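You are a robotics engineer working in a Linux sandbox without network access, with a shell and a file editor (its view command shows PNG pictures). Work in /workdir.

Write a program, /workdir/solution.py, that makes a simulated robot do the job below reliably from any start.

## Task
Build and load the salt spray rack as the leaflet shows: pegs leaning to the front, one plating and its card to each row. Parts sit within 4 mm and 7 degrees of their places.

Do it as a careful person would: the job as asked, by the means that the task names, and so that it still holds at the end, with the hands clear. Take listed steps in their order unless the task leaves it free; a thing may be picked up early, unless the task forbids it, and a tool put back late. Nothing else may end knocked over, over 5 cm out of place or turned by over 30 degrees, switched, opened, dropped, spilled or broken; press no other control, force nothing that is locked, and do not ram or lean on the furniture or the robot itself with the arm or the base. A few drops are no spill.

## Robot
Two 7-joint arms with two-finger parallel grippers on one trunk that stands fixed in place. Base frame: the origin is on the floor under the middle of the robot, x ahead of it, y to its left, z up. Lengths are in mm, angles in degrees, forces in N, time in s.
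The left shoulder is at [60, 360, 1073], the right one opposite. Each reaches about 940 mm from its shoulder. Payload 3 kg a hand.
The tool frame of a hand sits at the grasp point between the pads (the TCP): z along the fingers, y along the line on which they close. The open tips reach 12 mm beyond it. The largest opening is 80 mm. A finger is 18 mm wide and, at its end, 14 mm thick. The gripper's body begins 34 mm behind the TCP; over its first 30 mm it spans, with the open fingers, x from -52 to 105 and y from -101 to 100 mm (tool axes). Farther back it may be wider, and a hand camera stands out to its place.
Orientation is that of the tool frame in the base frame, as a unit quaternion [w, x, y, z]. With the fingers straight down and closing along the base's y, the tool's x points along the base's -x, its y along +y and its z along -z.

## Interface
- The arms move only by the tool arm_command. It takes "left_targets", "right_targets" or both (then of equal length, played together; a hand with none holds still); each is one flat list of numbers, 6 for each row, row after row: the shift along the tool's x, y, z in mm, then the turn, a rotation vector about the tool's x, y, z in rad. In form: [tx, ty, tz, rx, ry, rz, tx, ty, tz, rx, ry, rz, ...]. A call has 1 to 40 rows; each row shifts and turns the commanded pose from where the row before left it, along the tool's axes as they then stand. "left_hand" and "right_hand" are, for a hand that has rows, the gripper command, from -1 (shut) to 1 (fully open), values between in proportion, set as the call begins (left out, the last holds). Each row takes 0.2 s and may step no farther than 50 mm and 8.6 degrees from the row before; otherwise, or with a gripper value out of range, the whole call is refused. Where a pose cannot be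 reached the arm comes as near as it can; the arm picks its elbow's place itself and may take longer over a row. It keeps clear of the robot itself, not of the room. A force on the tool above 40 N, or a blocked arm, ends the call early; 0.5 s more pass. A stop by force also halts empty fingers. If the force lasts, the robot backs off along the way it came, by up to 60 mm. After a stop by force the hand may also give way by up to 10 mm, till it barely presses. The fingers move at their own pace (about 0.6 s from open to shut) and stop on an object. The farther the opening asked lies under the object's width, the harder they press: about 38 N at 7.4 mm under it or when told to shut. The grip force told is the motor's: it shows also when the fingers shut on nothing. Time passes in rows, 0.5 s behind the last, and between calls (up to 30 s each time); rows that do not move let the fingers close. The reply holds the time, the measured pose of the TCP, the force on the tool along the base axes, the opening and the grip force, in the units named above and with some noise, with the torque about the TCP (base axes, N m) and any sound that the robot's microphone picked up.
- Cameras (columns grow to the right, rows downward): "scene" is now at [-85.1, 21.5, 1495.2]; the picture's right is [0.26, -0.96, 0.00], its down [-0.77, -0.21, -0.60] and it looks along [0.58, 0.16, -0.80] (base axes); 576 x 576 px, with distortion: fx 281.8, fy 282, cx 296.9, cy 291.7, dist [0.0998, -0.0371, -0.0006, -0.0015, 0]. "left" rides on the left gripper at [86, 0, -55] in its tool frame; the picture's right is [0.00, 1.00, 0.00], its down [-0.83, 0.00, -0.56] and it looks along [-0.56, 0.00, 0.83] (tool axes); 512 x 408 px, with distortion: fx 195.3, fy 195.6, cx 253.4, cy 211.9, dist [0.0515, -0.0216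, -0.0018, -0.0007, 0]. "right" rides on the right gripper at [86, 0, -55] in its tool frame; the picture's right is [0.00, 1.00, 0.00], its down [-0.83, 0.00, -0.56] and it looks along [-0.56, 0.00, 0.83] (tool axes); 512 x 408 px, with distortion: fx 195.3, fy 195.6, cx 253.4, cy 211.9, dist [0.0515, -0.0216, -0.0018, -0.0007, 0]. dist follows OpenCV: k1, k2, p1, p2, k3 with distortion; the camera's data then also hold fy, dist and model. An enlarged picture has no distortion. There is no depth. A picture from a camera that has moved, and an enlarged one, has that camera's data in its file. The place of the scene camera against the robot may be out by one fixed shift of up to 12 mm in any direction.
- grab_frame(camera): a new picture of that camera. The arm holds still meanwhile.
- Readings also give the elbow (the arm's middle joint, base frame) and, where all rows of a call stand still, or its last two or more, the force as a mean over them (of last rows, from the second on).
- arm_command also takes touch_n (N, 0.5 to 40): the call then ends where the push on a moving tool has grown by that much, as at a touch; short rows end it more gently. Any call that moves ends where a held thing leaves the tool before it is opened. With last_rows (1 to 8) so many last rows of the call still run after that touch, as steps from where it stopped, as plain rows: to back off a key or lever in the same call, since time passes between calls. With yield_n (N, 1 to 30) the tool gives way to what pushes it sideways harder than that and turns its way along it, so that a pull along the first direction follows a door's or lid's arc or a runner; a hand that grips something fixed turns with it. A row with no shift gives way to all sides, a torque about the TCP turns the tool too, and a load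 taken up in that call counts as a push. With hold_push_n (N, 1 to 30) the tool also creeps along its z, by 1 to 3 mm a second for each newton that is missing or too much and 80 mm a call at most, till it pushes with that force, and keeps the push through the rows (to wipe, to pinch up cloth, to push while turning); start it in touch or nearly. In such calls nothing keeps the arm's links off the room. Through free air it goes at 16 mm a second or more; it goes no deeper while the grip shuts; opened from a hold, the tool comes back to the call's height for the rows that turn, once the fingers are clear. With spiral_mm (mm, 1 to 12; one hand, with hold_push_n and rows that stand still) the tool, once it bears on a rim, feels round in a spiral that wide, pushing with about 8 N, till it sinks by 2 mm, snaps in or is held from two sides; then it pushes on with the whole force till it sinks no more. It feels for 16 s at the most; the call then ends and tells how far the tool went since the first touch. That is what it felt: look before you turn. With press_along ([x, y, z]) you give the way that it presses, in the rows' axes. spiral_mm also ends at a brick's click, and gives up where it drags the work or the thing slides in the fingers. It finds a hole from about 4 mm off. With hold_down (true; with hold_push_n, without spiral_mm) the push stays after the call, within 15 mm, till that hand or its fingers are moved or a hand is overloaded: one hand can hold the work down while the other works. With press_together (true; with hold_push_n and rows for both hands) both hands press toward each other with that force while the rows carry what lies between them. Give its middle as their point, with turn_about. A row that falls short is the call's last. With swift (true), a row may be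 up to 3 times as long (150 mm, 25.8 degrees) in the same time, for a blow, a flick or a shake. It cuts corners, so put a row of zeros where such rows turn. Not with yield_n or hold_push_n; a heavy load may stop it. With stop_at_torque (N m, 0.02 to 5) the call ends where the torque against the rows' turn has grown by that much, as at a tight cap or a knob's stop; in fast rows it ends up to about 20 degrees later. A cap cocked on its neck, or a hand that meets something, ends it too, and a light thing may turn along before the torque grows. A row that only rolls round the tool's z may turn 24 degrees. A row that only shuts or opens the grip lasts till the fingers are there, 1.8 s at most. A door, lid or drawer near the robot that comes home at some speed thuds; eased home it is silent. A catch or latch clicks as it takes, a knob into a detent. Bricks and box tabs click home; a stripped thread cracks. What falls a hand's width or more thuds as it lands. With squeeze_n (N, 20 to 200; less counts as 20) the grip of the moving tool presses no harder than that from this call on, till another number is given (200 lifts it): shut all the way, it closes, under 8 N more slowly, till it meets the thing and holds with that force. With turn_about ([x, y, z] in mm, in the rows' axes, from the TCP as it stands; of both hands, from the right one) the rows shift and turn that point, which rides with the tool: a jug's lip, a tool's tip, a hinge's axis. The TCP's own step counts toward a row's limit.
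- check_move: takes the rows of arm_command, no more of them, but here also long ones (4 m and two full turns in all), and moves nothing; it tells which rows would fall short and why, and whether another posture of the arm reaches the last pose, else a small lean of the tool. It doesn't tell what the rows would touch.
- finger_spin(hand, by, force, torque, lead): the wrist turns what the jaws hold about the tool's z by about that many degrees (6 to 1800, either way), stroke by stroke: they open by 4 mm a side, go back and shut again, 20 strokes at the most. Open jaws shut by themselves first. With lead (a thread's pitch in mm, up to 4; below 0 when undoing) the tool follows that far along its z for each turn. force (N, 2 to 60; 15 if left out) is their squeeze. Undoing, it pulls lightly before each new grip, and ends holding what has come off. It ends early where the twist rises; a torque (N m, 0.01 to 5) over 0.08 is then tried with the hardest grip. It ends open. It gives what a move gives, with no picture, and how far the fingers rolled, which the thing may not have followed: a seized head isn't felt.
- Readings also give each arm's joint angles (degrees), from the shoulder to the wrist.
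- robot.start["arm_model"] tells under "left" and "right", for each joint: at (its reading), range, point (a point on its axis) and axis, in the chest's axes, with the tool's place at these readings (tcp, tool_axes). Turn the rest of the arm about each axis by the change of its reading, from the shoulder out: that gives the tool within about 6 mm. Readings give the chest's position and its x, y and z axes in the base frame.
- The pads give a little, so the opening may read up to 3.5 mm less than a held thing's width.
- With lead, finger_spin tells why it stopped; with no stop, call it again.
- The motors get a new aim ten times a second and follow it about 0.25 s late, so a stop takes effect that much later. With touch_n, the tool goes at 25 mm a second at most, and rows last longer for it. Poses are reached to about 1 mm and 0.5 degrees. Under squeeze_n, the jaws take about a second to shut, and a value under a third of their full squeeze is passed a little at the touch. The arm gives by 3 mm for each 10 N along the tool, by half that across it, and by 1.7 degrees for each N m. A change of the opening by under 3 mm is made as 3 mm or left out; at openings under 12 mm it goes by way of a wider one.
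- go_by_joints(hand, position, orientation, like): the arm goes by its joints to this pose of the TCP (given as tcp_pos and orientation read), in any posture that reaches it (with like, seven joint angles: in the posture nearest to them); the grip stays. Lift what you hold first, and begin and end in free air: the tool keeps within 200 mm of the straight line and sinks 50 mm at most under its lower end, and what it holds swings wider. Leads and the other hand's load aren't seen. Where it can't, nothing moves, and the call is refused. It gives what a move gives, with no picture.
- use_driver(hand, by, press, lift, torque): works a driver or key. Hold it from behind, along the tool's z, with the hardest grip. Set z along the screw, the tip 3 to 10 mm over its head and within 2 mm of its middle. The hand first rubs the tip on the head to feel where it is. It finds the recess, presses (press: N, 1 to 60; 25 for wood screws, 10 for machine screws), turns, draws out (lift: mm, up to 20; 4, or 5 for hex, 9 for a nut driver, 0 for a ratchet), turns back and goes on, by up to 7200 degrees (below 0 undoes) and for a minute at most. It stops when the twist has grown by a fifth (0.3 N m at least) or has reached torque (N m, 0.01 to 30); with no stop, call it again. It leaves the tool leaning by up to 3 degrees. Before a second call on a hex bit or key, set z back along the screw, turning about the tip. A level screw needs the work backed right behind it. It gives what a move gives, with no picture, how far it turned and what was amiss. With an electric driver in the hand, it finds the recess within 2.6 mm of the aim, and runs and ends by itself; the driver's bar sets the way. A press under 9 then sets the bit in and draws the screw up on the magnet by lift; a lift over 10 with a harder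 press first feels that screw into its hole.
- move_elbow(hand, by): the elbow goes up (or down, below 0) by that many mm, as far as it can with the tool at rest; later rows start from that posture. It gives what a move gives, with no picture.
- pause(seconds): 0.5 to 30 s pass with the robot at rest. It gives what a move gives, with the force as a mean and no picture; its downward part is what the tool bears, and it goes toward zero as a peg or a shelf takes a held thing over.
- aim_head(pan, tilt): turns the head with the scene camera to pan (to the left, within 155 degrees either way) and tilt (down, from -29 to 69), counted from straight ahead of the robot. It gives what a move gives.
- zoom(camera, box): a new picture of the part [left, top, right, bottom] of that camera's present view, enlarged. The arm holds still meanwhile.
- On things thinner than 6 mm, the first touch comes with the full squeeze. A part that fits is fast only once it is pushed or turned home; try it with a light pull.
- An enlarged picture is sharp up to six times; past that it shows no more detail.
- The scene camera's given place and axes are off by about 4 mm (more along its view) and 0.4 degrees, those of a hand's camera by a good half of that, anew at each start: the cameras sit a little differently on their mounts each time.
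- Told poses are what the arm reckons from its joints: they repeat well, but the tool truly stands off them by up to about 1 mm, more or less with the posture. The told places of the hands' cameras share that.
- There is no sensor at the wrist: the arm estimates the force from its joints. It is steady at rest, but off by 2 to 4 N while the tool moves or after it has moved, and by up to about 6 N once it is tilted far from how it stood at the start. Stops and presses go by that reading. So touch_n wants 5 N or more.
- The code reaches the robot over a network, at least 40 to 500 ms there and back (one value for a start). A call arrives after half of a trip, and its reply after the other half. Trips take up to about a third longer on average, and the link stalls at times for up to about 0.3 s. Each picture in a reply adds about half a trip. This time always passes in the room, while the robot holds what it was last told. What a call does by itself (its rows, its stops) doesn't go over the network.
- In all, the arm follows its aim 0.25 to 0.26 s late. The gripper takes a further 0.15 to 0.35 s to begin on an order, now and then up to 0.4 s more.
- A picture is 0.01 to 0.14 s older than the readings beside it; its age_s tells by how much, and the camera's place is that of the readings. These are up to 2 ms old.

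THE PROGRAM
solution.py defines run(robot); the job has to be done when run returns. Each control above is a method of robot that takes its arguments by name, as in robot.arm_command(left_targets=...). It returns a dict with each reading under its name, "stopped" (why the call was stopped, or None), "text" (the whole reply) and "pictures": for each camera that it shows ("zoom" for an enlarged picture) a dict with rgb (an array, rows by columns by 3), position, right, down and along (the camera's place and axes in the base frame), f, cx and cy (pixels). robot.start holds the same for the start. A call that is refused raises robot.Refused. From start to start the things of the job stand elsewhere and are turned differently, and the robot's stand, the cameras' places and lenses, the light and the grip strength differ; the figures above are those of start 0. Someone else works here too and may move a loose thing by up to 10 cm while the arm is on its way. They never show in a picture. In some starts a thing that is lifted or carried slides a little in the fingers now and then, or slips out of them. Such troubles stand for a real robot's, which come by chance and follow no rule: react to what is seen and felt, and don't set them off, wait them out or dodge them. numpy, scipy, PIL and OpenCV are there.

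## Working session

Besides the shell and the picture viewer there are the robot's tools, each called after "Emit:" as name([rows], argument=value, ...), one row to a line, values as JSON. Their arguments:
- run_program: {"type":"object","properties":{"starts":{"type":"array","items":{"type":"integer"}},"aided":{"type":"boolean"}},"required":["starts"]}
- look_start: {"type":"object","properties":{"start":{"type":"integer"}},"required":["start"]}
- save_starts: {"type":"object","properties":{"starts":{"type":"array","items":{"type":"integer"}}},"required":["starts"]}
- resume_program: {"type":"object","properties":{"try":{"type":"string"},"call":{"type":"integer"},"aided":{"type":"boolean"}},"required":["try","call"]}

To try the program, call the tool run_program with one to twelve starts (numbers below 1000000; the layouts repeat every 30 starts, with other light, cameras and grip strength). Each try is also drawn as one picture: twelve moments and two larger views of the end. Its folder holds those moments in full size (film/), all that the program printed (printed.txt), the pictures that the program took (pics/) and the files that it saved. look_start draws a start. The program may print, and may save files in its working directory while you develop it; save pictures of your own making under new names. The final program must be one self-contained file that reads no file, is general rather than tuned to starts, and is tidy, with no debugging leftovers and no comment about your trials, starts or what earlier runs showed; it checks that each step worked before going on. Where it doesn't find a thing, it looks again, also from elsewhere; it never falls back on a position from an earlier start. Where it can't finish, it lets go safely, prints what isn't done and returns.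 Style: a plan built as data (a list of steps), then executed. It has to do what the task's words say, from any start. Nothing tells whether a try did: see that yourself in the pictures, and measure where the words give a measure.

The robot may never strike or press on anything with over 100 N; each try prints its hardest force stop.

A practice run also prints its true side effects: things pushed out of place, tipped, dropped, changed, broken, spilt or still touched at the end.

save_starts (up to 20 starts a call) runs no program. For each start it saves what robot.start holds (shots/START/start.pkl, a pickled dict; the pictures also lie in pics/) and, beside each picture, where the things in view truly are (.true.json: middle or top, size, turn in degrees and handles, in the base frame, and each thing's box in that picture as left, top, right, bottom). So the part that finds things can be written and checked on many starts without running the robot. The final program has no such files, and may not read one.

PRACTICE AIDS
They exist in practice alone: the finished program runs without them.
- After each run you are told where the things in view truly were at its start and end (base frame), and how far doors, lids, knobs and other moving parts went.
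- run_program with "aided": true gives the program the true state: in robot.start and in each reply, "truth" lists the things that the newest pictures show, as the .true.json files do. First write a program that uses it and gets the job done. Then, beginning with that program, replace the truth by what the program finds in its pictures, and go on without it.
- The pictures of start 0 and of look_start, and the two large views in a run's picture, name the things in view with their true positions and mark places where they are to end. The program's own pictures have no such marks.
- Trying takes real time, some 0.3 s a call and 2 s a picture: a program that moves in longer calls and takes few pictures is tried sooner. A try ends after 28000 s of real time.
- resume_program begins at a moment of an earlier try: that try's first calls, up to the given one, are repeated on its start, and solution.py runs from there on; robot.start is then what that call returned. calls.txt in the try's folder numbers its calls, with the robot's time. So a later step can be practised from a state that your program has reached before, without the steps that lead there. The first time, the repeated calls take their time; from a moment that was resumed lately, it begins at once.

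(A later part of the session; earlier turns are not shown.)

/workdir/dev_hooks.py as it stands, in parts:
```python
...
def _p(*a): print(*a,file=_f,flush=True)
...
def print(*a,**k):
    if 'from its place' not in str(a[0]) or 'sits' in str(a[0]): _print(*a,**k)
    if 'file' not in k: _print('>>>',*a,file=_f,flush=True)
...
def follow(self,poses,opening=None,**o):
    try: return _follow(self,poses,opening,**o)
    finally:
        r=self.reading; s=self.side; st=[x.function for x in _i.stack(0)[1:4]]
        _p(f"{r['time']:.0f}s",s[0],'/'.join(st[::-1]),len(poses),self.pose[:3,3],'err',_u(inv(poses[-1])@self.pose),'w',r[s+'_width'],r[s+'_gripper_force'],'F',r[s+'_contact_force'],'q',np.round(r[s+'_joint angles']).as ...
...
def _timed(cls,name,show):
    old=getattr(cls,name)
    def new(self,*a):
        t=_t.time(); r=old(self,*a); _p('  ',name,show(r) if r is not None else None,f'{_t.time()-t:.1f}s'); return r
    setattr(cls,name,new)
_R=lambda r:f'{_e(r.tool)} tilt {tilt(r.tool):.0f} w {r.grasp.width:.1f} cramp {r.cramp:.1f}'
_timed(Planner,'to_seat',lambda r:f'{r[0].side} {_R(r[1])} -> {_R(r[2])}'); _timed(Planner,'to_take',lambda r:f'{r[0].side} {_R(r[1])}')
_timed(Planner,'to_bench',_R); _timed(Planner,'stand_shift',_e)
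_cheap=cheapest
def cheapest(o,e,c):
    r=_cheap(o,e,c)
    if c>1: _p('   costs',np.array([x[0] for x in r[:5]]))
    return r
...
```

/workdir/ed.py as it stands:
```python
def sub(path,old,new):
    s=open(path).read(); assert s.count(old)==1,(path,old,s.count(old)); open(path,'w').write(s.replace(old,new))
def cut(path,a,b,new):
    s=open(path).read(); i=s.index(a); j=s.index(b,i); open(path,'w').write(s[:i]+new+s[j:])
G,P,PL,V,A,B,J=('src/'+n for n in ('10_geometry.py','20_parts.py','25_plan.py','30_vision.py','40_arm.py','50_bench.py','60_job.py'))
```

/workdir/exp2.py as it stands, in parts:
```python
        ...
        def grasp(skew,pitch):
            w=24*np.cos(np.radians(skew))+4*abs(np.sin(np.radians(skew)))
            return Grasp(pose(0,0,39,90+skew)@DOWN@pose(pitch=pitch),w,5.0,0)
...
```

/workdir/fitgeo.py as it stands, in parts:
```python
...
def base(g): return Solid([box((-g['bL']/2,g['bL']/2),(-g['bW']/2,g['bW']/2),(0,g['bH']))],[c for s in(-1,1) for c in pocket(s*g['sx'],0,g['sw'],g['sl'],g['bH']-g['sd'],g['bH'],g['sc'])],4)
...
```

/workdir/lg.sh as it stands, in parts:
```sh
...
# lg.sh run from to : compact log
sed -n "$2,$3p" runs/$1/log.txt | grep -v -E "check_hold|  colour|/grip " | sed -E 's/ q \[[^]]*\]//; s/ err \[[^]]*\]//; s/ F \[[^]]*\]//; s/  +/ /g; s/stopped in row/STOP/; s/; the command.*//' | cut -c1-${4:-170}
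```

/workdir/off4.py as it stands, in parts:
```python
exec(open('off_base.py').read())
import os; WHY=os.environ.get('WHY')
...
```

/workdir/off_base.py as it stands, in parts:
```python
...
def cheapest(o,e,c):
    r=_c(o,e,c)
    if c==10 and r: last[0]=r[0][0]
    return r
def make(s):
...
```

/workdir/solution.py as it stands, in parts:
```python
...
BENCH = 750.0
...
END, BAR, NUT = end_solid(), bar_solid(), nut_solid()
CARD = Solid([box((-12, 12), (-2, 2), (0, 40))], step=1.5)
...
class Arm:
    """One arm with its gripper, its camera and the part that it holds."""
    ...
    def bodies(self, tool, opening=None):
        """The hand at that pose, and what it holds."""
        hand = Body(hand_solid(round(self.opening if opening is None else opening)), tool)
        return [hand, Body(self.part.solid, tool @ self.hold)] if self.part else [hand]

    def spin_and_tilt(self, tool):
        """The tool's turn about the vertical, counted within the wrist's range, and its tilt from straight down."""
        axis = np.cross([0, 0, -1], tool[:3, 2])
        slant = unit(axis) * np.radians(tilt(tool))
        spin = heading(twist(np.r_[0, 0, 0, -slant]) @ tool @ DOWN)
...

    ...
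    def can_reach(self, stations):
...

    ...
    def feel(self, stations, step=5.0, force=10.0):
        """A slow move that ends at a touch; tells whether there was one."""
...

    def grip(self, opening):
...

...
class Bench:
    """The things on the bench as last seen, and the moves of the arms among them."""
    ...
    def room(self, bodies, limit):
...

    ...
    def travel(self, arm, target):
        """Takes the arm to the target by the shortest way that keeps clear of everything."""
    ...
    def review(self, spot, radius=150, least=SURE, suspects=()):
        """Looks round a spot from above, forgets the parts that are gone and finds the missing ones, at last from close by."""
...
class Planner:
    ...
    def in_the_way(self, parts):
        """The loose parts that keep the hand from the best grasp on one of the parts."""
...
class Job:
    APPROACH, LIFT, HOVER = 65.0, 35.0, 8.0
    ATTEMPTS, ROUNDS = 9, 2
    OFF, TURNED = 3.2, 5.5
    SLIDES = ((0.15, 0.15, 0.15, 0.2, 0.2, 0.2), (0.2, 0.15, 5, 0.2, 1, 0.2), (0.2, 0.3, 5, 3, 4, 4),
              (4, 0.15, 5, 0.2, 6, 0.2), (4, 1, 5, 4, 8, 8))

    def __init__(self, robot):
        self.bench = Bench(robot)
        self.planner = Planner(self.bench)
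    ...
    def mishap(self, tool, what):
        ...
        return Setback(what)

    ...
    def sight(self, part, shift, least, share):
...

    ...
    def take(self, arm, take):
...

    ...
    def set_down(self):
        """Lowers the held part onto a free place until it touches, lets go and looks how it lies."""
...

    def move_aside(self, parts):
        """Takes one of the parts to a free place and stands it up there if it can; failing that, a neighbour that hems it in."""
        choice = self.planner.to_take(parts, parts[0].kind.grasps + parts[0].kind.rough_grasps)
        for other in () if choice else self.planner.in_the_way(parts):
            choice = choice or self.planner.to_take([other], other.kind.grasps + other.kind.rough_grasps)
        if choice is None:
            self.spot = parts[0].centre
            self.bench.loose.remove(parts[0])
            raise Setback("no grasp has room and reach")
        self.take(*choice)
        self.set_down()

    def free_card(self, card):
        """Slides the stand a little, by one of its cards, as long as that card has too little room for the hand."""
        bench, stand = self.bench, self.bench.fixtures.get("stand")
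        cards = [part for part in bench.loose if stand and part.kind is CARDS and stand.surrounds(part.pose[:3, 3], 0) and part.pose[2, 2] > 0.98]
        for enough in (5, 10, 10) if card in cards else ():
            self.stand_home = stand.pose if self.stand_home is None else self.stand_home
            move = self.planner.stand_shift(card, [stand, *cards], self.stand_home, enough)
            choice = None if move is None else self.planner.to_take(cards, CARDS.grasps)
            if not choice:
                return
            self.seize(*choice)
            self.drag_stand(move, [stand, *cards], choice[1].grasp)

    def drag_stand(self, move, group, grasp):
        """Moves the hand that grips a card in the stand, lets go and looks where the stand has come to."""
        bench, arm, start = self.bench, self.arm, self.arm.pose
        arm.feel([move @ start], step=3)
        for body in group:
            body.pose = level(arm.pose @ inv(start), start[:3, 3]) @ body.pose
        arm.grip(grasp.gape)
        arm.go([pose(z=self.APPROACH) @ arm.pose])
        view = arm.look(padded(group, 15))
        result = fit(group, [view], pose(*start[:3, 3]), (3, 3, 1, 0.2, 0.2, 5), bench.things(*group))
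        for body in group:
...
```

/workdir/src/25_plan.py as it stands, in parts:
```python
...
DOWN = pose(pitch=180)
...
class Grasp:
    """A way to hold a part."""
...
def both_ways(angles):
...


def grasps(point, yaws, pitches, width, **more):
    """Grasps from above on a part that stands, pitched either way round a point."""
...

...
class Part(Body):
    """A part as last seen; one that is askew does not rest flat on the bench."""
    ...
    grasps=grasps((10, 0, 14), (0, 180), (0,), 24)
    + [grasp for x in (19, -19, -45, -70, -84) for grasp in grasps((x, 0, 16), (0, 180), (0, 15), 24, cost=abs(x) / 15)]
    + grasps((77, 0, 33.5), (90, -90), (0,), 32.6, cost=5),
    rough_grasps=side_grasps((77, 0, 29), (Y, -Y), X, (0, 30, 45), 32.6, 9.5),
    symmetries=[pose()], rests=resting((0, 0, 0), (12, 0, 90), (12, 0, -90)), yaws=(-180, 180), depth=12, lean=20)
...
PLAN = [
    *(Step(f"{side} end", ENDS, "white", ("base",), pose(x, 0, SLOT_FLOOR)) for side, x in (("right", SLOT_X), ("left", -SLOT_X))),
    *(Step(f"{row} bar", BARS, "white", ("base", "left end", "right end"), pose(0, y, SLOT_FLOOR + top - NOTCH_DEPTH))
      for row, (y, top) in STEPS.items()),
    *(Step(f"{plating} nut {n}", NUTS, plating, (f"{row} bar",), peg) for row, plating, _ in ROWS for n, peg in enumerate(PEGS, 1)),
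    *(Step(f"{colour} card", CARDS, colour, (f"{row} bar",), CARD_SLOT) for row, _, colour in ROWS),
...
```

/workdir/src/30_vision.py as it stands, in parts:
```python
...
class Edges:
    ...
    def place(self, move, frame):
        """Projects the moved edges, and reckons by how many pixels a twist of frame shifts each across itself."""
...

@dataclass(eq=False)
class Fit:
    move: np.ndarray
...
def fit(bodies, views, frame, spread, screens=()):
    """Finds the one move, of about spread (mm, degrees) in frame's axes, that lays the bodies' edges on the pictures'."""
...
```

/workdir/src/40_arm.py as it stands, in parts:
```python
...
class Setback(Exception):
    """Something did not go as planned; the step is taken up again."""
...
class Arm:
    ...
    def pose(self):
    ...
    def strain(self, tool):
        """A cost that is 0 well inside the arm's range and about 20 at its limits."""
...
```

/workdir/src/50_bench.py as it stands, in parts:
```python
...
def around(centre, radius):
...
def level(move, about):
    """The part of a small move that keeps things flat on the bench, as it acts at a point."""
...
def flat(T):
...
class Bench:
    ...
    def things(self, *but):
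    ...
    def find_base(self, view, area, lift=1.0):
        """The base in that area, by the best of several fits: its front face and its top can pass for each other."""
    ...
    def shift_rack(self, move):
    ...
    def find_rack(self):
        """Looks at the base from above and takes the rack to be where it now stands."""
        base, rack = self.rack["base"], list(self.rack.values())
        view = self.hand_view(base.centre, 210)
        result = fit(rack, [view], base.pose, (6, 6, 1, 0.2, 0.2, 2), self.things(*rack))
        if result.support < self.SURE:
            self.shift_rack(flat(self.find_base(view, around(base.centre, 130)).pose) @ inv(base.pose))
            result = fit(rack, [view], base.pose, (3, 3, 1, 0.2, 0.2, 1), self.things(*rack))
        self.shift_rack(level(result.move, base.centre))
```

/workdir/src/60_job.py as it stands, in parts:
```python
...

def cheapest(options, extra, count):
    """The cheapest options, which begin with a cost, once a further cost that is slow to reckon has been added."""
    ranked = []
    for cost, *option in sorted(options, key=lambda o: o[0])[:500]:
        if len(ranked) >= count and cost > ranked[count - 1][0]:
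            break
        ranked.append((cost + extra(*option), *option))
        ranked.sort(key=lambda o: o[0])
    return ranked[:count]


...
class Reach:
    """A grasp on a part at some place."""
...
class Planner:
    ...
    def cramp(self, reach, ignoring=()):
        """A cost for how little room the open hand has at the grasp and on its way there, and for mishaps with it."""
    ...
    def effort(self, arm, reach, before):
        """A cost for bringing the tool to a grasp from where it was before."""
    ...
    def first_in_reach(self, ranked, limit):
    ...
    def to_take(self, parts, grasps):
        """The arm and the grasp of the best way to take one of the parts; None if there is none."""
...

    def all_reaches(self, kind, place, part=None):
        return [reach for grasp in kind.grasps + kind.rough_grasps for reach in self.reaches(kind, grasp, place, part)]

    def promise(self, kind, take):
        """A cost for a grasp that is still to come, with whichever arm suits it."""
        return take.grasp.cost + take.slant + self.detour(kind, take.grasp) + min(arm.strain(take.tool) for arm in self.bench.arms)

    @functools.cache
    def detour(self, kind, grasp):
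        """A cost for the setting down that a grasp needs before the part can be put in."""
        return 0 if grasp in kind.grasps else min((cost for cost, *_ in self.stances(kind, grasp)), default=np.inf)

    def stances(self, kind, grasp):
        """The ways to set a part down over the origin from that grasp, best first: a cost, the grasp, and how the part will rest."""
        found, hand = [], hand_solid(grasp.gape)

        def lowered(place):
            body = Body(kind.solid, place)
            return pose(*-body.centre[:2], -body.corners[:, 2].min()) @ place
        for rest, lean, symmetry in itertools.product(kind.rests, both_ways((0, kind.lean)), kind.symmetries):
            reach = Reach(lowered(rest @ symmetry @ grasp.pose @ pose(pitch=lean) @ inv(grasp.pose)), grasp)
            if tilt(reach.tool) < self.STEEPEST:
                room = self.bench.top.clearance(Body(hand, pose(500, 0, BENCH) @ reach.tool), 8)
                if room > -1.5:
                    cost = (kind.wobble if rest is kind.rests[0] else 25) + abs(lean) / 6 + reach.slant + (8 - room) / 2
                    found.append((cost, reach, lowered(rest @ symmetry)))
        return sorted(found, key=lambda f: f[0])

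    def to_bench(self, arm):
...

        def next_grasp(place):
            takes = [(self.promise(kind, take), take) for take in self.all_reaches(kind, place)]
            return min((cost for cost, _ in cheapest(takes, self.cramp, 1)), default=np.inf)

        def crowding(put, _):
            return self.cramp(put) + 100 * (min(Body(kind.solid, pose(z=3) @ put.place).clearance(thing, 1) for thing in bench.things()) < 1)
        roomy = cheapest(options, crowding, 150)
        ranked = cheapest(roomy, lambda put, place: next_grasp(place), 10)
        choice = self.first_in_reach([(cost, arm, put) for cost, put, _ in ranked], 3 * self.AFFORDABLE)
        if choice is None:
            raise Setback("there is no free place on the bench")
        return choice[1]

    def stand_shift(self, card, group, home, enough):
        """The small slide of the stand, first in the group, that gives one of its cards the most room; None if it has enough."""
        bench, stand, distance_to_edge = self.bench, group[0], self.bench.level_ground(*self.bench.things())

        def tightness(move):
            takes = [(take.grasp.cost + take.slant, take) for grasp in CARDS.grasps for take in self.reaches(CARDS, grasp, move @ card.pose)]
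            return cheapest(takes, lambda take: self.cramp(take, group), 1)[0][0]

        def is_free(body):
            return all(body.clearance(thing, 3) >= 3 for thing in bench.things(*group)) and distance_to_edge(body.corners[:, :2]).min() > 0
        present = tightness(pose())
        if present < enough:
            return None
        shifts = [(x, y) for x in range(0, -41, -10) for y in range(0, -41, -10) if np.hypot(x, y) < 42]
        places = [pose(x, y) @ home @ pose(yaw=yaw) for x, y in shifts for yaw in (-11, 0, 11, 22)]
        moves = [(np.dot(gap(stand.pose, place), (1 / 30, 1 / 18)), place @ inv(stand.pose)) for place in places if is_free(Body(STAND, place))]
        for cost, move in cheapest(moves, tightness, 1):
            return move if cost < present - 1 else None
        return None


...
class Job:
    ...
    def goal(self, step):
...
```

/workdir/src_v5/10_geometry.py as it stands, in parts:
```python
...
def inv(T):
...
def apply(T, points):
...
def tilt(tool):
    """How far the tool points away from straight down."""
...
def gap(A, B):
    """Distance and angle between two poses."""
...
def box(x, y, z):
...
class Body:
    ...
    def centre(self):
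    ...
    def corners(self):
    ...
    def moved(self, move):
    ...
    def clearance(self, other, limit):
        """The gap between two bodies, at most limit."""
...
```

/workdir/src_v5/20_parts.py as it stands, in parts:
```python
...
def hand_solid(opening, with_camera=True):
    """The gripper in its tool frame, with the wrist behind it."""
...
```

```bash
cd /workdir && cp -r src src_v6 && cat > /tmp/e1.py <<'E'
exec(open('ed.py').read())
# bar grasps that keep the camera well over the bar
sub(PL,'''    + [grasp for x in (19, -19, -45, -70, -84) for grasp in grasps((x, 0, 16), (0, 180), (0, 15), 24, cost=abs(x) / 15)]
''','''    + [grasp for x in (19, -19, -45, -70, -84) for grasp in grasps((x, 0, 16), (0, 180), (0, 15), 24, cost=abs(x) / 15)
       if not blinds_camera(grasp)]
''')
sub(PL,'''@dataclass(eq=False)
class Kind:''','''def blinds_camera(grasp):
    """Whether a bar that is held so lies close in front of the hand's camera."""
    x, _, z = apply(grasp.pose, (86, 0, -55))
    return abs(x) < 118 and z < 60


@dataclass(eq=False)
class Kind:''')
cut(B,'''        result = fit(rack, [view], base.pose, (6, 6, 1''','XXXX','') if 0 else None
s=open(B).read(); i=s.index('''        result = fit(rack, [view], base.pose, (6, 6, 1''')
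open(B,'w').write(s[:i]+'''        for is_far in (False, True):
            move = flat(self.find_base(view, around(base.centre, 130)).pose) @ inv(base.pose) if is_far else pose()
            result = fit([body.moved(move) for body in rack], [view], move @ base.pose, (6, 6, 1, 0.2, 0.2, 2), self.things(*rack))
            if result.support > self.SURE - 0.05 * is_far:
                return self.shift_rack(level(result.move @ move, base.centre))
        raise Setback("the rack is not in sight")
''')
E
python3 /tmp/e1.py; grep -h "find_rack base" runs/0[12]*/log.txt | grep -o "sup [0-9.]*" | sort | uniq -c | tr '\n' ' '; grep -h "to_seat" runs/029*/log.txt | grep "w 24.0.*w 24.0" | grep -o "tilt [0-9]* w" | sort | uniq -c; cat w6.py | head -30
```

```text
      1 sup 0.70       1 sup 0.79       1 sup 0.80       3 sup 0.82       1 sup 0.84       1 sup 0.85       1 sup 0.89       1 sup 0.92       1 sup 0.94       1 sup 0.96     103 tilt 0 w
     24 tilt 15 w
      1 tilt 2 w
      6 tilt 30 w
exec(open('vt.py').read())
W=pickle.load(open('worlds.pkl','rb'))
def world(s):
    w=W[s]; L=w['leaflet']; base=[T for n,T in w['things'] if 'base' in n][0]
    foot=572+51.7*round((w['area'][0][0]-254)/50.3)
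    y=L[1,3] if s not in (2,12,20) else base[1,3]-10
    leaf=Body(LEAFLET,pose(foot,y,750,-90)); wall=Body(Solid([box((0,300),(-1500,1500),(0,2000))],step=500),pose(foot+128))
    red=[T for n,T in w['things'] if 'red' in n][0]; blue=[T for n,T in w['things'] if 'blue' in n][0]
    mid=(red+blue)/2; stand=Body(STAND,pose(*mid[:2,3],750,heading(red)))
    return base,leaf,wall,red,blue,stand
if __name__=='__main__':
  top=Body(Solid([box((100,1500),(-1500,1500),(-60,0))],step=500),pose(z=750))
  for s in range(30):
    base,leaf,wall,red,blue,stand=world(s)
    def room(tool,w,obs): 
        h=Body(hand_solid(round(w+7)),tool); return min(h.clearance(o,30) for o in obs)
    bar=base@PLAN[4].seat
    rb=max(room(bar@g.pose,24,[leaf]) for g in BARS.grasps)
    out=[]
    for skews,w in (((0,),24),((10,-10),24),((20,-20),24),((30,-30),23),((40,-40),21),((90,),4)):
        best=max((room(red@pose(0,0,39,yaw+sk)@DOWN@pose(pitch=p),w,[leaf,wall])-abs(p)*1e-3,p) for sk in skews for yaw in (90,-90) for p in (0,15,-15,30,-30,45,-45,60,-60) if top.clearance(Body(hand_solid(31),red@pose(0,0,39,yaw+sk)@DOWN@pose(pitch=p)),30)>15)
        out.append('%4.0f/%-3d'%best)
    print('%2d'%s,'bar %3.0f'%rb,' red rel',(red[:2,3]-leaf.pose[:2,3]+[0,212]).round(),'%4.0f'%(heading(red)+90),*out)
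```

```bash
cd /workdir && cat > /tmp/e2.py <<'E'
exec(open('ed.py').read())
sub(PL,'''def blinds_camera(grasp):''','''@functools.cache
def fingertip_touches():
    """Ways to hold the end of one finger just over the origin, with the hand narrow or wide open."""
    found = []
    for pitch, roll, width, side in itertools.product(both_ways((0, 15, 30, 45)), both_ways((0, 8, 16)), (7, 73), (1, -1)):
        turn, inner = DOWN @ pose(pitch=pitch, roll=roll), (width + 7) / 2
        tip = apply(turn, box((-9, 9), (side * inner, side * (inner + 14)), (12,)))
        tool = pose(*Z - tip[tip[:, 2] < tip[:, 2].min() + 0.5].mean(0)) @ turn
        if Body(hand_solid(width + 7), tool).corners[:, 2].min() > -15:
            found += [Grasp(pose(yaw=yaw) @ tool, width, cost=width / 40) for yaw in range(0, 360, 15)]
    return found


def blinds_camera(grasp):''')
sub(J,'''def cheapest(options, extra, count):''','''def cheapest(options, extra, count, patience=500):''')
sub(J,'''key=lambda o: o[0])[:500]:''','''key=lambda o: o[0])[:patience]:''')
sub(J,'''        def next_grasp(place):
            takes = [(self.promise(kind, take), take) for take in self.all_reaches(kind, place)]
            return min((cost for cost, _ in cheapest(takes, self.cramp, 1)), default=np.inf)

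''','')
sub(J,'''lambda put, place: next_grasp(place), 10)''','''lambda put, place: self.next_grasp(kind, place), 10)''')
sub(J,'''    @functools.cache
    def detour(''','''    def next_grasp(self, kind, place, *ignoring):
        """A cost for the best grasp on a part that comes to lie at that place."""
        takes = [(self.promise(kind, take), take) for take in self.all_reaches(kind, place)]
        return min((cost for cost, _ in cheapest(takes, lambda take: self.cramp(take, ignoring), 1)), default=np.inf)

    @functools.cache
    def detour(''')
sub(J,'''    def stand_shift(self''','''    def slides(self, part):
        """Level shifts that take a part over free ground, never toward an edge of the bench."""
        bench, raised = self.bench, part.moved(pose(z=1.5))
        others = bench.things(part)
        rooms = [min(1, raised.clearance(other, 1)) - 0.5 for other in others]
        low, high = np.array(bench.area).T
        low, high = np.minimum(low + 40, part.centre[:2]), np.maximum(high - 40, part.centre[:2])
        for angle in np.radians(np.arange(0, 360, 15)):
            for length in range(4, 150, 4):
                shift = pose(length * np.cos(angle), length * np.sin(angle))
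                body = raised.moved(shift)
                if (body.centre[:2] < low).any() or (body.centre[:2] > high).any() \\
                        or any(body.clearance(other, 1) < room for other, room in zip(others, rooms)):
                    break
                if length in (20, 40, 64, 100, 148):
                    yield shift

    def to_nudge(self, part):
        """The arm and the fingertip's poses at both ends of the best way to drag a part to where it can be grasped; None if there is none."""
        bench, top = self.bench, pose(*part.centre[:2], part.corners[:, 2].max())
        shifts = [(gap(pose(), shift)[0] / 30 + (60 - min(part.moved(shift).clearance(thing, 60) for thing in bench.things(part))) / 4, shift)
                  for shift in self.slides(part)]
        shifts = cheapest(shifts, lambda shift: self.next_grasp(part.kind, shift @ part.pose, part), 8, patience=25)
        touches = [Reach(top, grasp) for grasp in fingertip_touches()]
        touches = [min((touch.grasp.cost + self.effort(arm, touch, arm.pose), n, touch) for n, arm in enumerate(bench.arms)) for touch in touches]
        touches = cheapest(touches, lambda n, touch: self.cramp(touch, [part]), 12, patience=4000)
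        options = [(a + b, bench.arms[n], touch, Reach(shift @ top, touch.grasp)) for (a, n, touch), (b, shift) in itertools.product(touches, shifts)]

        def passage(arm, touch, end):
            way = [Reach(top + share * (end.place - top), touch.grasp) for share in (0.2, 0.4, 0.6, 0.8, 1.0)]
            return max(self.cramp(reach, [part]) for reach in way) + arm.strain(end.tool)
        return self.first_in_reach(cheapest(options, passage, 10), 3 * self.AFFORDABLE)

    def stand_shift(self''')
E
python3 /tmp/e2.py
cat > off7.py <<'E'
# coverage of drops in the corridor: off7.py KIND starts
exec(open('off_base.py').read())
kind=globals()[sys.argv[1]]
for s in map(int,sys.argv[2:]):
  for trial in range(4):
    g=np.random.default_rng(s*10+trial); j,b=make(s)
    steps=[st for st in PLAN if st.kind is kind]; step=steps[g.integers(len(steps))]
    for st in PLAN[:PLAN.index(step)]:
        c=[p for p in b.loose if p.kind is st.kind and p.colour==st.colour]; b.loose.remove(c[g.integers(len(c))]); b.rack[st.name]=Part(st.kind.solid,j.goal(st),st.colour,st.kind)
    c=[p for p in b.loose if p.kind is kind and p.colour==step.colour]; p=c[g.integers(len(c))]; b.loose.remove(p)
    base=b.rack['base'].pose
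    ok=lambda body:all(body.moved(pose(z=.7)).clearance(t,1)>.1 for t in b.things())
    for _ in range(3000):
        body=Body(kind.solid,pose(yaw=g.uniform(0,360))@kind.rests[1]); xy=apply(base,(g.uniform(130,230),g.uniform(-110,150),0))[:2]
        body=body.moved(pose(*xy-body.centre[:2])); body=body.moved(pose(z=750-body.corners[:,2].min()))
        if b.area[0][0]+5<xy[0]<b.area[0][1]-5 and ok(body): break
    else: continue
    if g.random()<.6:
        a=g.uniform(0,7); m=pose(.5*np.cos(a),.5*np.sin(a))
        for _ in range(60):
            if ok(body.moved(m)): body=body.moved(m)
    p=Part(kind.solid,body.pose,p.colour,kind); b.loose.append(p); txt=f'{s} {apply(inv(base),p.centre)[:2].round()} leaf {b.fixtures["leaflet"].pose[0,3]-p.centre[0]:.0f}'
    for hop in range(3):
        ch=j.planner.to_take([p],kind.grasps+kind.rough_grasps); txt+=f' take{last[0]:.0f}'
        if ch: break
        t0=time.time(); last[0]=-1; ch=j.planner.to_nudge(p); txt+=f' nudge{last[0]:.0f} {time.time()-t0:.0f}s'
        if not ch: txt+=' FAIL'; break
        a,t,e=ch; p.pose=e.place@inv(t.place)@p.pose; txt+=f' w{t.grasp.width} tilt{tilt(t.tool):.0f} cramp{t.cramp:.0f} {(e.place-t.place)[:2,3].round()}'
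    print(txt,flush=True)
E
(timeout 560 python3 off7.py NUTS 0 1 2 3 4 5 6 7 8 9 > o1.txt 2>&1 & timeout 560 python3 off7.py CARDS 10 11 12 13 14 15 16 17 18 19 > o2.txt 2>&1; wait); cat o1.txt; echo; cat o2.txt
```

```text
0 [180.  -2.] leaf 116 take43
Traceback (most recent call last):
  File "/workdir/off7.py", line 26, in <module>
    t0=time.time(); last[0]=-1; ch=j.planner.to_nudge(p); txt+=f' nudge{last[0]:.0f} {time.time()-t0:.0f}s'
                                   ~~~~~~~~~~~~~~~~~~^^^
  File "<string>", line 655, in to_nudge
TypeError: cheapest() got an unexpected keyword argument 'patience'

10 [184.  38.] leaf 94 take33
10 [176.  32.] leaf 100 take62
Traceback (most recent call last):
  File "/workdir/off7.py", line 26, in <module>
    t0=time.time(); last[0]=-1; ch=j.planner.to_nudge(p); txt+=f' nudge{last[0]:.0f} {time.time()-t0:.0f}s'
                                   ~~~~~~~~~~~~~~~~~~^^^
  File "<string>", line 655, in to_nudge
TypeError: cheapest() got an unexpected keyword argument 'patience'
```

```bash
cd /workdir && sed -i 's/^def cheapest(o,e,c):/def cheapest(o,e,c,**k):/; s/r=_c(o,e,c)$/r=_c(o,e,c,**k)/' off_base.py && sed -i 's/^def cheapest(o,e,c):/def cheapest(o,e,c,**k):/; s/r=_cheap(o,e,c)$/r=_cheap(o,e,c,**k)/' dev_hooks.py && (timeout 560 python3 off7.py NUTS 0 1 2 3 4 5 6 7 8 9 > o1.txt 2>&1 & timeout 560 python3 off7.py CARDS 10 11 12 13 14 15 16 17 18 19 > o2.txt 2>&1; wait); cat o1.txt; echo; cat o2.txt
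```

```text
0 [180.  -2.] leaf 116 take43
0 [162.  65.] leaf 50 take358 nudge32 30s w73 tilt17 cramp1 [-64.   0.] take16
0 [147.  68.] leaf 48 take346 nudge30 38s w73 tilt31 cramp0 [-97. -26.] take13
0 [193.   6.] leaf 107 take152 nudge23 18s w7 tilt0 cramp0 [-143.   38.] take11
1 [214.   1.] leaf 109 take33
1 [167.  23.] leaf 91 take144 nudge19 15s w7 tilt17 cramp0 [-28. -28.] take15
1 [197. -80.] leaf 191 take15
1 [229. -65.] leaf 172 take20
2 [147.  -3.] leaf 124 take207 nudge56 33s w7 tilt34 cramp0 [-14. -14.] take41
2 [175.  91.] leaf 30 take145 nudge38 25s w73 tilt15 cramp1 [ 10. -17.] take15
2 [163. -54.] leaf 175 take13
2 [144.  47.] leaf 74 take90 nudge55 41s w73 tilt31 cramp0 [-14. -14.] take39
3 [203. 121.] leaf 13 take116 nudge38 23s w73 tilt0 cramp3 [   0. -148.] take20
3 [160.  43.] leaf 90 take10
3 [184.  46.] leaf 88 take38
3 [147.  32.] leaf 100 take16
4 [178. -22.] leaf 143 take32
4 [193.  41.] leaf 79 take155 nudge38 22s w7 tilt15 cramp0 [-62.  17.] take25
4 [185. -93.] leaf 213 take11
4 [160.  -8.] leaf 130 take37
5 [170.  20.] leaf 97 take34
5 [152.  99.] leaf 19 take283 nudge42 41s w7 tilt22 cramp8 [   0. -100.] take11
5 [162. -54.] leaf 171 take10
5 [187. -43.] leaf 159 take33
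6 [147.  -0.] leaf 148 take103 nudge28 30s w7 tilt30 cramp1 [-40.   0.] take10
6 [173. 133.] leaf 16 take178 nudge127 29s w73 tilt17 cramp2 [-10.  17.] take110 nudge126 35s w73 tilt0 cramp0 [-19.   5.] take110 nudge127 29s w73 tilt0 cramp0 [19. -5.]
6 [133. 105.] leaf 42 take264 nudge220 29s FAIL
6 [146. -15.] leaf 162 take10
7 [ 151. -109.] leaf 227 take14
7 [168. -28.] leaf 146 take120 nudge24 20s w7 tilt15 cramp0 [-97.  26.] take10
7 [172.  52.] leaf 66 take46
7 [170.  -6.] leaf 124 take131 nudge25 21s w7 tilt17 cramp0 [-143.   38.] take13
8 [205. -70.] leaf 185 take33

10 [184.  38.] leaf 94 take33
10 [176.  32.] leaf 100 take62
10 [162. 110.] leaf 22 take247 nudge64 22s w73 tilt17 cramp3 [-10. -39.] take39
10 [153. -59.] leaf 192 take33
11 [223. 124.] leaf -12 take59
11 [146.  27.] leaf 90 take117 nudge56 29s w7 tilt47 cramp0 [-19.  -5.] take38
11 [173.  94.] leaf 21 take223 nudge146 22s FAIL
11 [158.  79.] leaf 38 take201 nudge81 23s w73 tilt47 cramp3 [ 20. -35.] take42
12 [144. -42.] leaf 181 take35
12 [ 151. -102.] leaf 242 take33
12 [169. 119.] leaf 23 take164 nudge258 19s FAIL
12 [180. 120.] leaf 22 take242 nudge57 18s w73 tilt17 cramp1 [  0. -40.] take37
13 [ 208. -104.] leaf 262 take32
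13 [193. 119.] leaf 38 take137 nudge27 12s w73 tilt0 cramp1 [-97.  26.] take7
13 [190. -57.] leaf 213 take32
13 [187.  48.] leaf 108 take36
14 [ 223. -122.] leaf 261 take9
14 [183.  92.] leaf 45 take152 nudge23 13s w73 tilt0 cramp1 [-148.    0.] take6
14 [181.  34.] leaf 103 take35
14 [195. -55.] leaf 192 take34
15 [179. -36.] leaf 176 take114 nudge19 11s w7 tilt15 cramp0 [-97.  26.] take8
15 [162.  41.] leaf 99 take41
15 [163.  60.] leaf 79 take74 nudge52 23s w7 tilt31 cramp0 [-148.    0.] take33
15 [153. -89.] leaf 228 take33
16 [154.  70.] leaf 59 take228 nudge56 32s w73 tilt17 cramp1 [-39. -10.] take36
16 [176.  30.] leaf 98 take35
16 [161.  20.] leaf 109 take7
16 [195. 104.] leaf 23 take20
17 [220. 142.] leaf -13 take41
17 [143.   3.] leaf 124 take110 nudge57 44s w73 tilt46 cramp1 [-148.    0.] take33
17 [198. 142.] leaf -14 take128 nudge55 17s w7 tilt30 cramp5 [ 50. -87.] take33
17 [214. 132.] leaf -4 take42
18 [162.  -3.] leaf 113 take35
18 [158.   6.] leaf 104 take7
18 [156.  91.] leaf 20 take384 nudge139 38s FAIL
18 [165.  31.] leaf 79 take140 nudge22 28s w7 tilt30 cramp0 [-62. -17.] take7
19 [202. 178.] leaf -62 take203 nudge124 17s w73 tilt31 cramp34 [-20. -35.] take39
19 [165.  -8.] leaf 124 take37
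19 [144.  24.] leaf 92 take43
19 [189.  92.] leaf 25 take35
```

```bash
cd /workdir && cat > /tmp/e3.py <<'E'
exec(open('ed.py').read())
cut(J,'''    def move_aside(self, parts):''','''    def free_card(self''','''    def move_aside(self, parts):
        """Takes one of the parts to a free place and stands it up there if it can; failing that, a neighbour that hems it in."""
        choice = self.planner.to_take(parts, parts[0].kind.grasps + parts[0].kind.rough_grasps)
        for other in () if choice else self.planner.in_the_way(parts):
            choice = choice or self.planner.to_take([other], other.kind.grasps + other.kind.rough_grasps)
        if choice is None:
            return self.nudge(parts[0])
        self.take(*choice)
        self.set_down()

    def nudge(self, part):
        """Puts a fingertip on a part that no grasp has room for, drags it into the open and looks how it lies."""
        bench, choice, planned = self.bench, self.planner.to_nudge(part), part.centre
        self.spot = planned
        if choice is None:
            bench.loose.remove(part)
            raise Setback("the part lies out of the hand's reach")
        arm, touch, end = choice
        self.arm, shift = arm, end.place @ inv(touch.place)
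        bench.travel(arm, touch.raised(self.APPROACH))
        arm.grip(touch.grasp.gape)
        self.sight(part, 3.0, self.least - 0.1, 0.25)
        tool = pose(*part.centre - planned) @ touch.tool
        if not arm.feel([Reach(tool @ inv(touch.grasp.pose), touch.grasp).raised(self.APPROACH - 15), pose(z=6) @ tool], force=7):
            arm.feel([pose(z=BENCH + 3 - part.corners[:, 2].max()) @ tool], step=2, force=7)
        if arm.pose[2, 3] > tool[2, 3] + 3:
            raise self.mishap(touch.tool, "the hand touched something on its way down")
        pressing = pose(z=-self.PRESS) @ arm.pose
        arm.feel([pressing, shift @ pressing], force=25)
        self.spot = planned + arm.pose[:3, 3] - pressing[:3, 3]
        arm.go([Reach(arm.pose @ inv(touch.grasp.pose), touch.grasp).raised(self.APPROACH)])
        bench.loose.remove(part)
        bench.review((planned + self.spot) / 2, part.span + np.linalg.norm(self.spot - planned) / 2, Bench.LIKELY)

''')
sub(J,'''    APPROACH, LIFT, HOVER = 65.0, 35.0, 8.0''','''    APPROACH, LIFT, HOVER, PRESS = 65.0, 35.0, 8.0, 2.5''')
sub('dev_hooks.py','''_timed(Planner,'to_bench',_R);''','''_timed(Planner,'to_nudge',lambda r:f'{r[0].side} {_R(r[1])} by {(r[2].place-r[1].place)[:2,3]}'); _timed(Planner,'to_bench',_R);''')
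E
python3 /tmp/e3.py
cat > drop3_hooks.py <<'E'

# ======== practice: drops into the corridor, short plan
_RNG=[None]; _LAST=[None]; _DONE={}
_go=Arm.go
def go(self,stations):
    if _RNG[0] is None: _RNG[0]=np.random.default_rng(int(self.robot.start['left_tcp_pos'][0]*10))
    g=_RNG[0]; st=[x.function for x in _i.stack(0)[1:4]]
    _go(self,stations)
    if self.part and st[0]=='lift' and self.part.solid in (NUT,CARD):
        b=_J[0].bench; key=(id(self.part.solid),self.part.colour)
        if key in _DONE or (self.part.solid is NUT and sum(p.colour==self.part.colour and p.solid is NUT for p in b.loose)): return
        _DONE[key]=1
        for _ in range(40):
            xy=apply(b.rack['base'].pose,(g.uniform(145,185),g.uniform(-20,105),0))[:2]
            for z in (835,850,870,890):
                T=pose(*xy,z,self.spin_and_tilt(self.pose)[0])@DOWN@pose(pitch=g.choice([-20,20]))
                T=pose(*xy-(T@self.hold)[:2,3])@T
                if b.room(self.bodies(T,50),10)>=10 and self.can_reach([T]):
                    b.travel(self,T); self.part=None; self.follow([self.pose],self.opening+25); _p('   DROP carry')
                    raise Setback('practice drop')
Arm.go=go
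_J=[None]; _ji=Job.__init__
def ji(self,r): _ji(self,r); _J[0]=self
Job.__init__=ji
Job.inspect=lambda s:None; Job.ROUNDS=1
E
cat src/*.py dev_hooks.py drop3_hooks.py > solution.py; python3 -m py_compile solution.py
```

```text
(no output)
```

Emit:
run_program(starts=[57,58,13,20], aided=true)

```text
start 57: the program ran to its end; ended at 1882 s after 1159 calls; force stops 0; side effects: sr card1 is still touched; picture: runs/031_start57/film.png
truly, at the start (base frame, mm): grey rack base middle [594.0, 248.0, 761.0], turned -82.0 degrees; stepped rack end middle [439.0, 328.0, 790.0], turned 4.0 degrees; stepped rack end middle [434.0, 154.0, 790.0], turned 4.0 degrees; peg bar middle [567.0, 455.0, 768.0], turned 3.0 degrees; silver test nut middle [541.0, -11.0, 768.0], turned -89.0 degrees; silver test nut middle [491.0, -12.0, 768.0], turned -89.0 degrees; silver test nut middle [492.0, -108.0, 768.0], turned -89.0 degrees; silver test nut middle [591.0, -10.0, 768.0], turned -89.0 degrees; blue lot card middle [766.0, -148.0, 775.0], turned -91.0 degrees; peg bar middle [575.0, 518.0, 768.0], turned 0.0 degrees; gold test nut middle [592.0, -106.0, 768.0], turned -89.0 degrees; gold test nut middle [542.0, -107.0, 768.0], turned -89.0 degrees; gold test nut middle [641.0, -58.0, 768.0], turned -89.0 degrees; gold test nut middle [591.0, -58.0, 768.0], turned -89.0 degrees; red lot card middle [768.0, -48.0, 775.0], turned -91.0 degrees; peg bar middle [632.0, 594.0, 768.0], turned -13.0 degrees
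truly, at the end (base frame, mm): grey rack base middle [594.0, 248.0, 761.0], turned -82.0 degrees; stepped rack end middle [609.0, 144.0, 800.0], turned -82.0 degrees; stepped rack end middle [579.0, 352.0, 800.0], turned -82.0 degrees; peg bar middle [643.0, 256.0, 846.0], turned -82.0 degrees; silver test nut middle [529.0, 317.0, 818.0], turned -141.0 degrees; silver test nut middle [534.0, 279.0, 818.0], turned -141.0 degrees; silver test nut middle [540.0, 241.0, 818.0], turned -82.0 degrees; silver test nut middle [546.0, 204.0, 819.0], turned 157.0 degrees; blue lot card middle [785.0, -146.0, 775.0], turned -70.0 degrees; peg bar middle [544.0, 242.0, 806.0], turned -82.0 degrees; gold test nut middle [594.0, 211.0, 839.0], turned -82.0 degrees; gold test nut middle [589.0, 249.0, 839.0], turned -82.0 degrees; gold test nut middle [578.0, 324.0, 839.0], turned -82.0 degrees; gold test nut middle [583.0, 287.0, 838.0], turned -82.0 degrees; red lot card middle [483.0, 176.0, 1098.0], turned 99.0 degrees; peg bar middle [593.0, 249.0, 826.0], turned -82.0 degrees
front bar: the part slipped out of the fingers
black nut 4: practice drop
black nut 4: the part slipped out of the fingers
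gold nut 4: practice drop
silver nut 1: the part slipped out of the fingers
silver nut 4: practice drop
green card: practice drop
green card: the part is not where it was seen
green card: the part is not where it was seen
green card: the part is not where it was seen
green card: the part is not where it was seen
green card: the part is not where it was seen
green card: the part is not where it was seen
green card: the part is not where it was seen
green card: the part is not where it was seen
red card: practice drop
red card: the fingers did not close on the part
red card: the part does not go home
red card: it found no way there; nothing moved
red card: it found no way there; nothing moved
red card: it found no way there; nothing moved
red card: it found no way there; nothing moved
red card: it found no way there; nothing moved
red card: it found no way there; nothing moved
setting down: it found no way there; nothing moved
setting down: it found no way there; nothing moved
setting down: it found no way there; nothing moved
setting down: it found no way there; nothing moved
setting down: it found no way there; nothing moved
setting down: it found no way there; nothing moved
clearing the hands: it found no way there; nothing moved
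Not done: green card, red card, blue card
real 2323 s

start 58: the program ran to its end; ended at 1533 s after 933 calls; force stops 2, the hardest at 40 N; side effects: none; picture: runs/031_start58/film.png
truly, at the start (base frame, mm): grey rack base middle [437.0, 145.0, 761.0], turned -93.0 degrees; stepped rack end middle [283.0, 252.0, 790.0], turned -1.0 degrees; stepped rack end middle [289.0, 65.0, 790.0], turned 6.0 degrees; peg bar middle [429.0, 335.0, 768.0], turned -11.0 degrees; silver test nut middle [362.0, -117.0, 768.0], turned -88.0 degrees; silver test nut middle [312.0, -119.0, 768.0], turned -88.0 degrees; silver test nut middle [316.0, -215.0, 768.0], turned -88.0 degrees; silver test nut middle [412.0, -114.0, 768.0], turned -88.0 degrees; blue lot card middle [652.0, -238.0, 775.0], turned -81.0 degrees; peg bar middle [488.0, 427.0, 768.0], turned -3.0 degrees; gold test nut middle [416.0, -210.0, 768.0], turned -88.0 degrees; gold test nut middle [366.0, -213.0, 768.0], turned -88.0 degrees; gold test nut middle [464.0, -160.0, 768.0], turned -88.0 degrees; gold test nut middle [414.0, -162.0, 768.0], turned -88.0 degrees; red lot card middle [636.0, -140.0, 775.0], turned -81.0 degrees; peg bar middle [447.0, 493.0, 768.0], turned -3.0 degrees
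truly, at the end (base frame, mm): grey rack base middle [437.0, 145.0, 761.0], turned -93.0 degrees; stepped rack end middle [443.0, 250.0, 800.0], turned -93.0 degrees; stepped rack end middle [432.0, 40.0, 800.0], turned -93.0 degrees; peg bar middle [487.0, 143.0, 846.0], turned -93.0 degrees; silver test nut middle [385.0, 186.0, 818.0], turned -93.0 degrees; silver test nut middle [383.0, 149.0, 819.0], turned -93.0 degrees; silver test nut middle [382.0, 110.0, 819.0], turned 28.0 degrees; silver test nut middle [387.0, 224.0, 818.0], turned -34.0 degrees; blue lot card middle [384.0, 71.0, 829.0], turned -93.0 degrees; peg bar middle [388.0, 148.0, 806.0], turned -93.0 degrees; gold test nut middle [433.0, 146.0, 838.0], turned -93.0 degrees; gold test nut middle [431.0, 109.0, 839.0], turned -93.0 degrees; gold test nut middle [437.0, 222.0, 838.0], turned -94.0 degrees; gold test nut middle [436.0, 185.0, 839.0], turned -93.0 degrees; red lot card middle [433.0, 69.0, 849.0], turned 87.0 degrees; peg bar middle [437.0, 146.0, 826.0], turned -93.0 degrees
black nut 4: practice drop
black nut 4: the part slipped out of the fingers
black nut 4: it found no way there; nothing moved
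gold nut 4: the part slipped out of the fingers
silver nut 4: practice drop
green card: practice drop
green card: the part slipped out of the fingers
red card: practice drop
blue card: practice drop
blue card: the part is not where it was seen
blue card: the part slipped out of the fingers
The rack is built and loaded.
real 1949 s

start 13: the program ran to its end; ended at 1218 s after 820 calls; force stops 0; side effects: none; picture: runs/031_start13/film.png
truly, at the start (base frame, mm): grey rack base middle [539.0, 262.0, 761.0], turned -96.0 degrees; stepped rack end middle [404.0, 339.0, 790.0], turned 0.0 degrees; stepped rack end middle [382.0, 151.0, 790.0], turned 3.0 degrees; peg bar middle [507.0, 455.0, 768.0], turned -2.0 degrees; silver test nut middle [490.0, 1.0, 768.0], turned -94.0 degrees; silver test nut middle [440.0, 5.0, 768.0], turned -94.0 degrees; silver test nut middle [434.0, -91.0, 768.0], turned -94.0 degrees; silver test nut middle [540.0, -2.0, 768.0], turned -94.0 degrees; blue lot card middle [674.0, -125.0, 775.0], turned -91.0 degrees; peg bar middle [512.0, 519.0, 768.0], turned 2.0 degrees; gold test nut middle [533.0, -98.0, 768.0], turned -94.0 degrees; gold test nut middle [483.0, -94.0, 768.0], turned -94.0 degrees; gold test nut middle [587.0, -53.0, 768.0], turned -94.0 degrees; gold test nut middle [537.0, -50.0, 768.0], turned -94.0 degrees; red lot card middle [676.0, -25.0, 775.0], turned -91.0 degrees; peg bar middle [565.0, 592.0, 768.0], turned -9.0 degrees
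truly, at the end (base frame, mm): grey rack base middle [539.0, 262.0, 761.0], turned -96.0 degrees; stepped rack end middle [550.0, 367.0, 800.0], turned -96.0 degrees; stepped rack end middle [528.0, 158.0, 800.0], turned -96.0 degrees; peg bar middle [589.0, 258.0, 846.0], turned -96.0 degrees; silver test nut middle [481.0, 231.0, 818.0], turned 25.0 degrees; silver test nut middle [493.0, 344.0, 818.0], turned -96.0 degrees; silver test nut middle [489.0, 307.0, 818.0], turned -96.0 degrees; silver test nut middle [485.0, 269.0, 818.0], turned -155.0 degrees; blue lot card middle [482.0, 192.0, 829.0], turned -96.0 degrees; peg bar middle [490.0, 268.0, 806.0], turned -96.0 degrees; gold test nut middle [531.0, 226.0, 838.0], turned 84.0 degrees; gold test nut middle [535.0, 264.0, 838.0], turned -96.0 degrees; gold test nut middle [543.0, 339.0, 838.0], turned -96.0 degrees; gold test nut middle [539.0, 301.0, 839.0], turned -96.0 degrees; red lot card middle [532.0, 186.0, 849.0], turned 84.0 degrees; peg bar middle [540.0, 263.0, 826.0], turned -96.0 degrees
black nut 4: practice drop
black nut 4: the hand touched something on its way down
black nut 4: the hand touched something on its way down
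gold nut 4: practice drop
silver nut 2: the part is not where it was seen
silver nut 4: practice drop
green card: practice drop
red card: practice drop
blue card: practice drop
blue card: the part is not where it was seen
clearing the hands: it found no way there; nothing moved
The rack is built and loaded.
real 1605 s

start 20: the program ran to its end; ended at 1508 s after 978 calls; force stops 1, the hardest at 40 N; side effects: none; picture: runs/031_start20/film.png
truly, at the start (base frame, mm): grey rack base middle [537.0, 131.0, 761.0], turned -96.0 degrees; stepped rack end middle [386.0, 178.0, 790.0], turned 1.0 degrees; stepped rack end middle [410.0, 10.0, 790.0], turned 0.0 degrees; peg bar middle [518.0, 314.0, 768.0], turned 5.0 degrees; silver test nut middle [485.0, -127.0, 768.0], turned -88.0 degrees; silver test nut middle [435.0, -128.0, 768.0], turned -88.0 degrees; silver test nut middle [437.0, -224.0, 768.0], turned -88.0 degrees; silver test nut middle [535.0, -125.0, 768.0], turned -88.0 degrees; blue lot card middle [669.0, -291.0, 775.0], turned -96.0 degrees; peg bar middle [531.0, 373.0, 768.0], turned 3.0 degrees; gold test nut middle [537.0, -221.0, 768.0], turned -88.0 degrees; gold test nut middle [487.0, -223.0, 768.0], turned -88.0 degrees; gold test nut middle [586.0, -172.0, 768.0], turned -88.0 degrees; gold test nut middle [536.0, -173.0, 768.0], turned -88.0 degrees; red lot card middle [679.0, -191.0, 775.0], turned -96.0 degrees; peg bar middle [493.0, 448.0, 768.0], turned -179.0 degrees
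truly, at the end (base frame, mm): grey rack base middle [537.0, 131.0, 761.0], turned -96.0 degrees; stepped rack end middle [548.0, 235.0, 800.0], turned -96.0 degrees; stepped rack end middle [526.0, 26.0, 800.0], turned -96.0 degrees; peg bar middle [538.0, 132.0, 826.0], turned -96.0 degrees; silver test nut middle [492.0, 212.0, 819.0], turned -96.0 degrees; silver test nut middle [488.0, 174.0, 819.0], turned -96.0 degrees; silver test nut middle [480.0, 98.0, 819.0], turned -96.0 degrees; silver test nut middle [484.0, 136.0, 819.0], turned -96.0 degrees; blue lot card middle [496.0, -44.0, 752.0], turned -138.0 degrees; peg bar middle [488.0, 136.0, 806.0], turned -96.0 degrees; gold test nut middle [529.0, 94.0, 839.0], turned 24.0 degrees; gold test nut middle [537.0, 170.0, 838.0], turned -96.0 degrees; gold test nut middle [533.0, 133.0, 839.0], turned -96.0 degrees; gold test nut middle [541.0, 208.0, 838.0], turned -96.0 degrees; red lot card middle [529.0, 55.0, 849.0], turned -96.0 degrees; peg bar middle [587.0, 127.0, 846.0], turned -96.0 degrees
black nut 4: practice drop
black nut 4: no such part is in sight
black nut 4: no such part is in sight
gold nut 4: practice drop
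silver nut 4: practice drop
green card: practice drop
green card: the hand touched something on its way down
green card: the hand touched something on its way down
green card: the fingers did not close on the part
green card: the fingers did not close on the part
green card: the hand touched something on its way down
red card: practice drop
blue card: practice drop
blue card: the hand touched something on its way down
blue card: the hand touched something on its way down
blue card: the hand touched something on its way down
blue card: the hand touched something on its way down
blue card: the hand touched something on its way down
blue card: the hand touched something on its way down
blue card: the hand touched something on its way down
blue card: the hand touched something on its way down
Not done: black nut 4, blue card
real 1889 s
```

```bash
cd /workdir && for s in 57 58 13 20; do echo == $s; grep -n -A14 "to_nudge" runs/031_start$s/log.txt | grep -E "to_nudge|nudge/|hunt#|truth|>>>" | sed -E 's/ q \[[^]]*\]//; s/  +/ /g; s/stopped in row/STOP/; s/; the command.*//;s/ err \[[^]]*\]//' | cut -c1-170; done
```

```text
== 57
582: to_nudge left [674.2 65.6 778.9 150. 0. 180. ] tilt 0 w 73.0 cramp 0.9 by [ 0. -64.] 46.6s
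586-667s l move_aside/nudge/feel 12 [675.1 65.2 787.2] w 79.6 0.0 F [-1.2, -0.9, 3.9] 
587-670s l move_aside/nudge/feel 11 [675.3 64.9 779. ] w 79.6 0.0 F [-1.3, -0.9, 0.4] STOP 9 (left hand): the force on the tool changed by as much as was asked
588-673s l move_aside/nudge/feel 14 [674.6 1.9 778.9] w 80.0 0.5 F [0.8, 1.4, 5.8] 
589-674s l nudge/go/go 3 [673.5 1.2 841.2] w 79.6 0.0 F [-0.6, -1.1, 0.6] 
592- hunt#241 nut gold ['0.83[ 697.9 42.9 759.6 -144.8 0.1 90. ]'] 3.1s
593- truth [([698.0, 43.0, 758.0], -145.0, 90)]
596- hunt#242 nut gold ['0.82[ 697.6 43.6 759. -144.8 0.1 90. ]'] 2.8s
851: to_nudge left [ 665.8 34.3 781.6 -165. 15. 172. ] tilt 17 w 7.0 cramp 0.1 by [-61.8 16.6] 31.7s
853-1026s l move_aside/nudge/grip 1 [667.9 26.2 845.4] w 14.4 0.1 F [0.6, -0.2, 2.8] 
856-1029s l move_aside/nudge/feel 12 [666.4 34.7 787.8] w 14.4 0.1 F [1.1, -1.7, 3.5] 
857-1031s l move_aside/nudge/feel 11 [666.7 34.2 780. ] w 14.4 0.1 F [1.4, 0.3, 1.5] STOP 8 (left hand): the force on the tool changed by as much as was asked
858-1035s l move_aside/nudge/feel 14 [604.7 50.2 779.6] w 14.4 0.1 F [3.7, -0.3, 5.4] 
859-1036s l nudge/go/go 3 [606.8 42.6 841.7] w 14.4 0.1 F [0.1, -0.7, 0.0] 
865- hunt#333 nut silver ['0.88[595.9 57.1 760.7 87.4 -0. 90. ]'] 7.5s
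== 58
== 13
== 20
```

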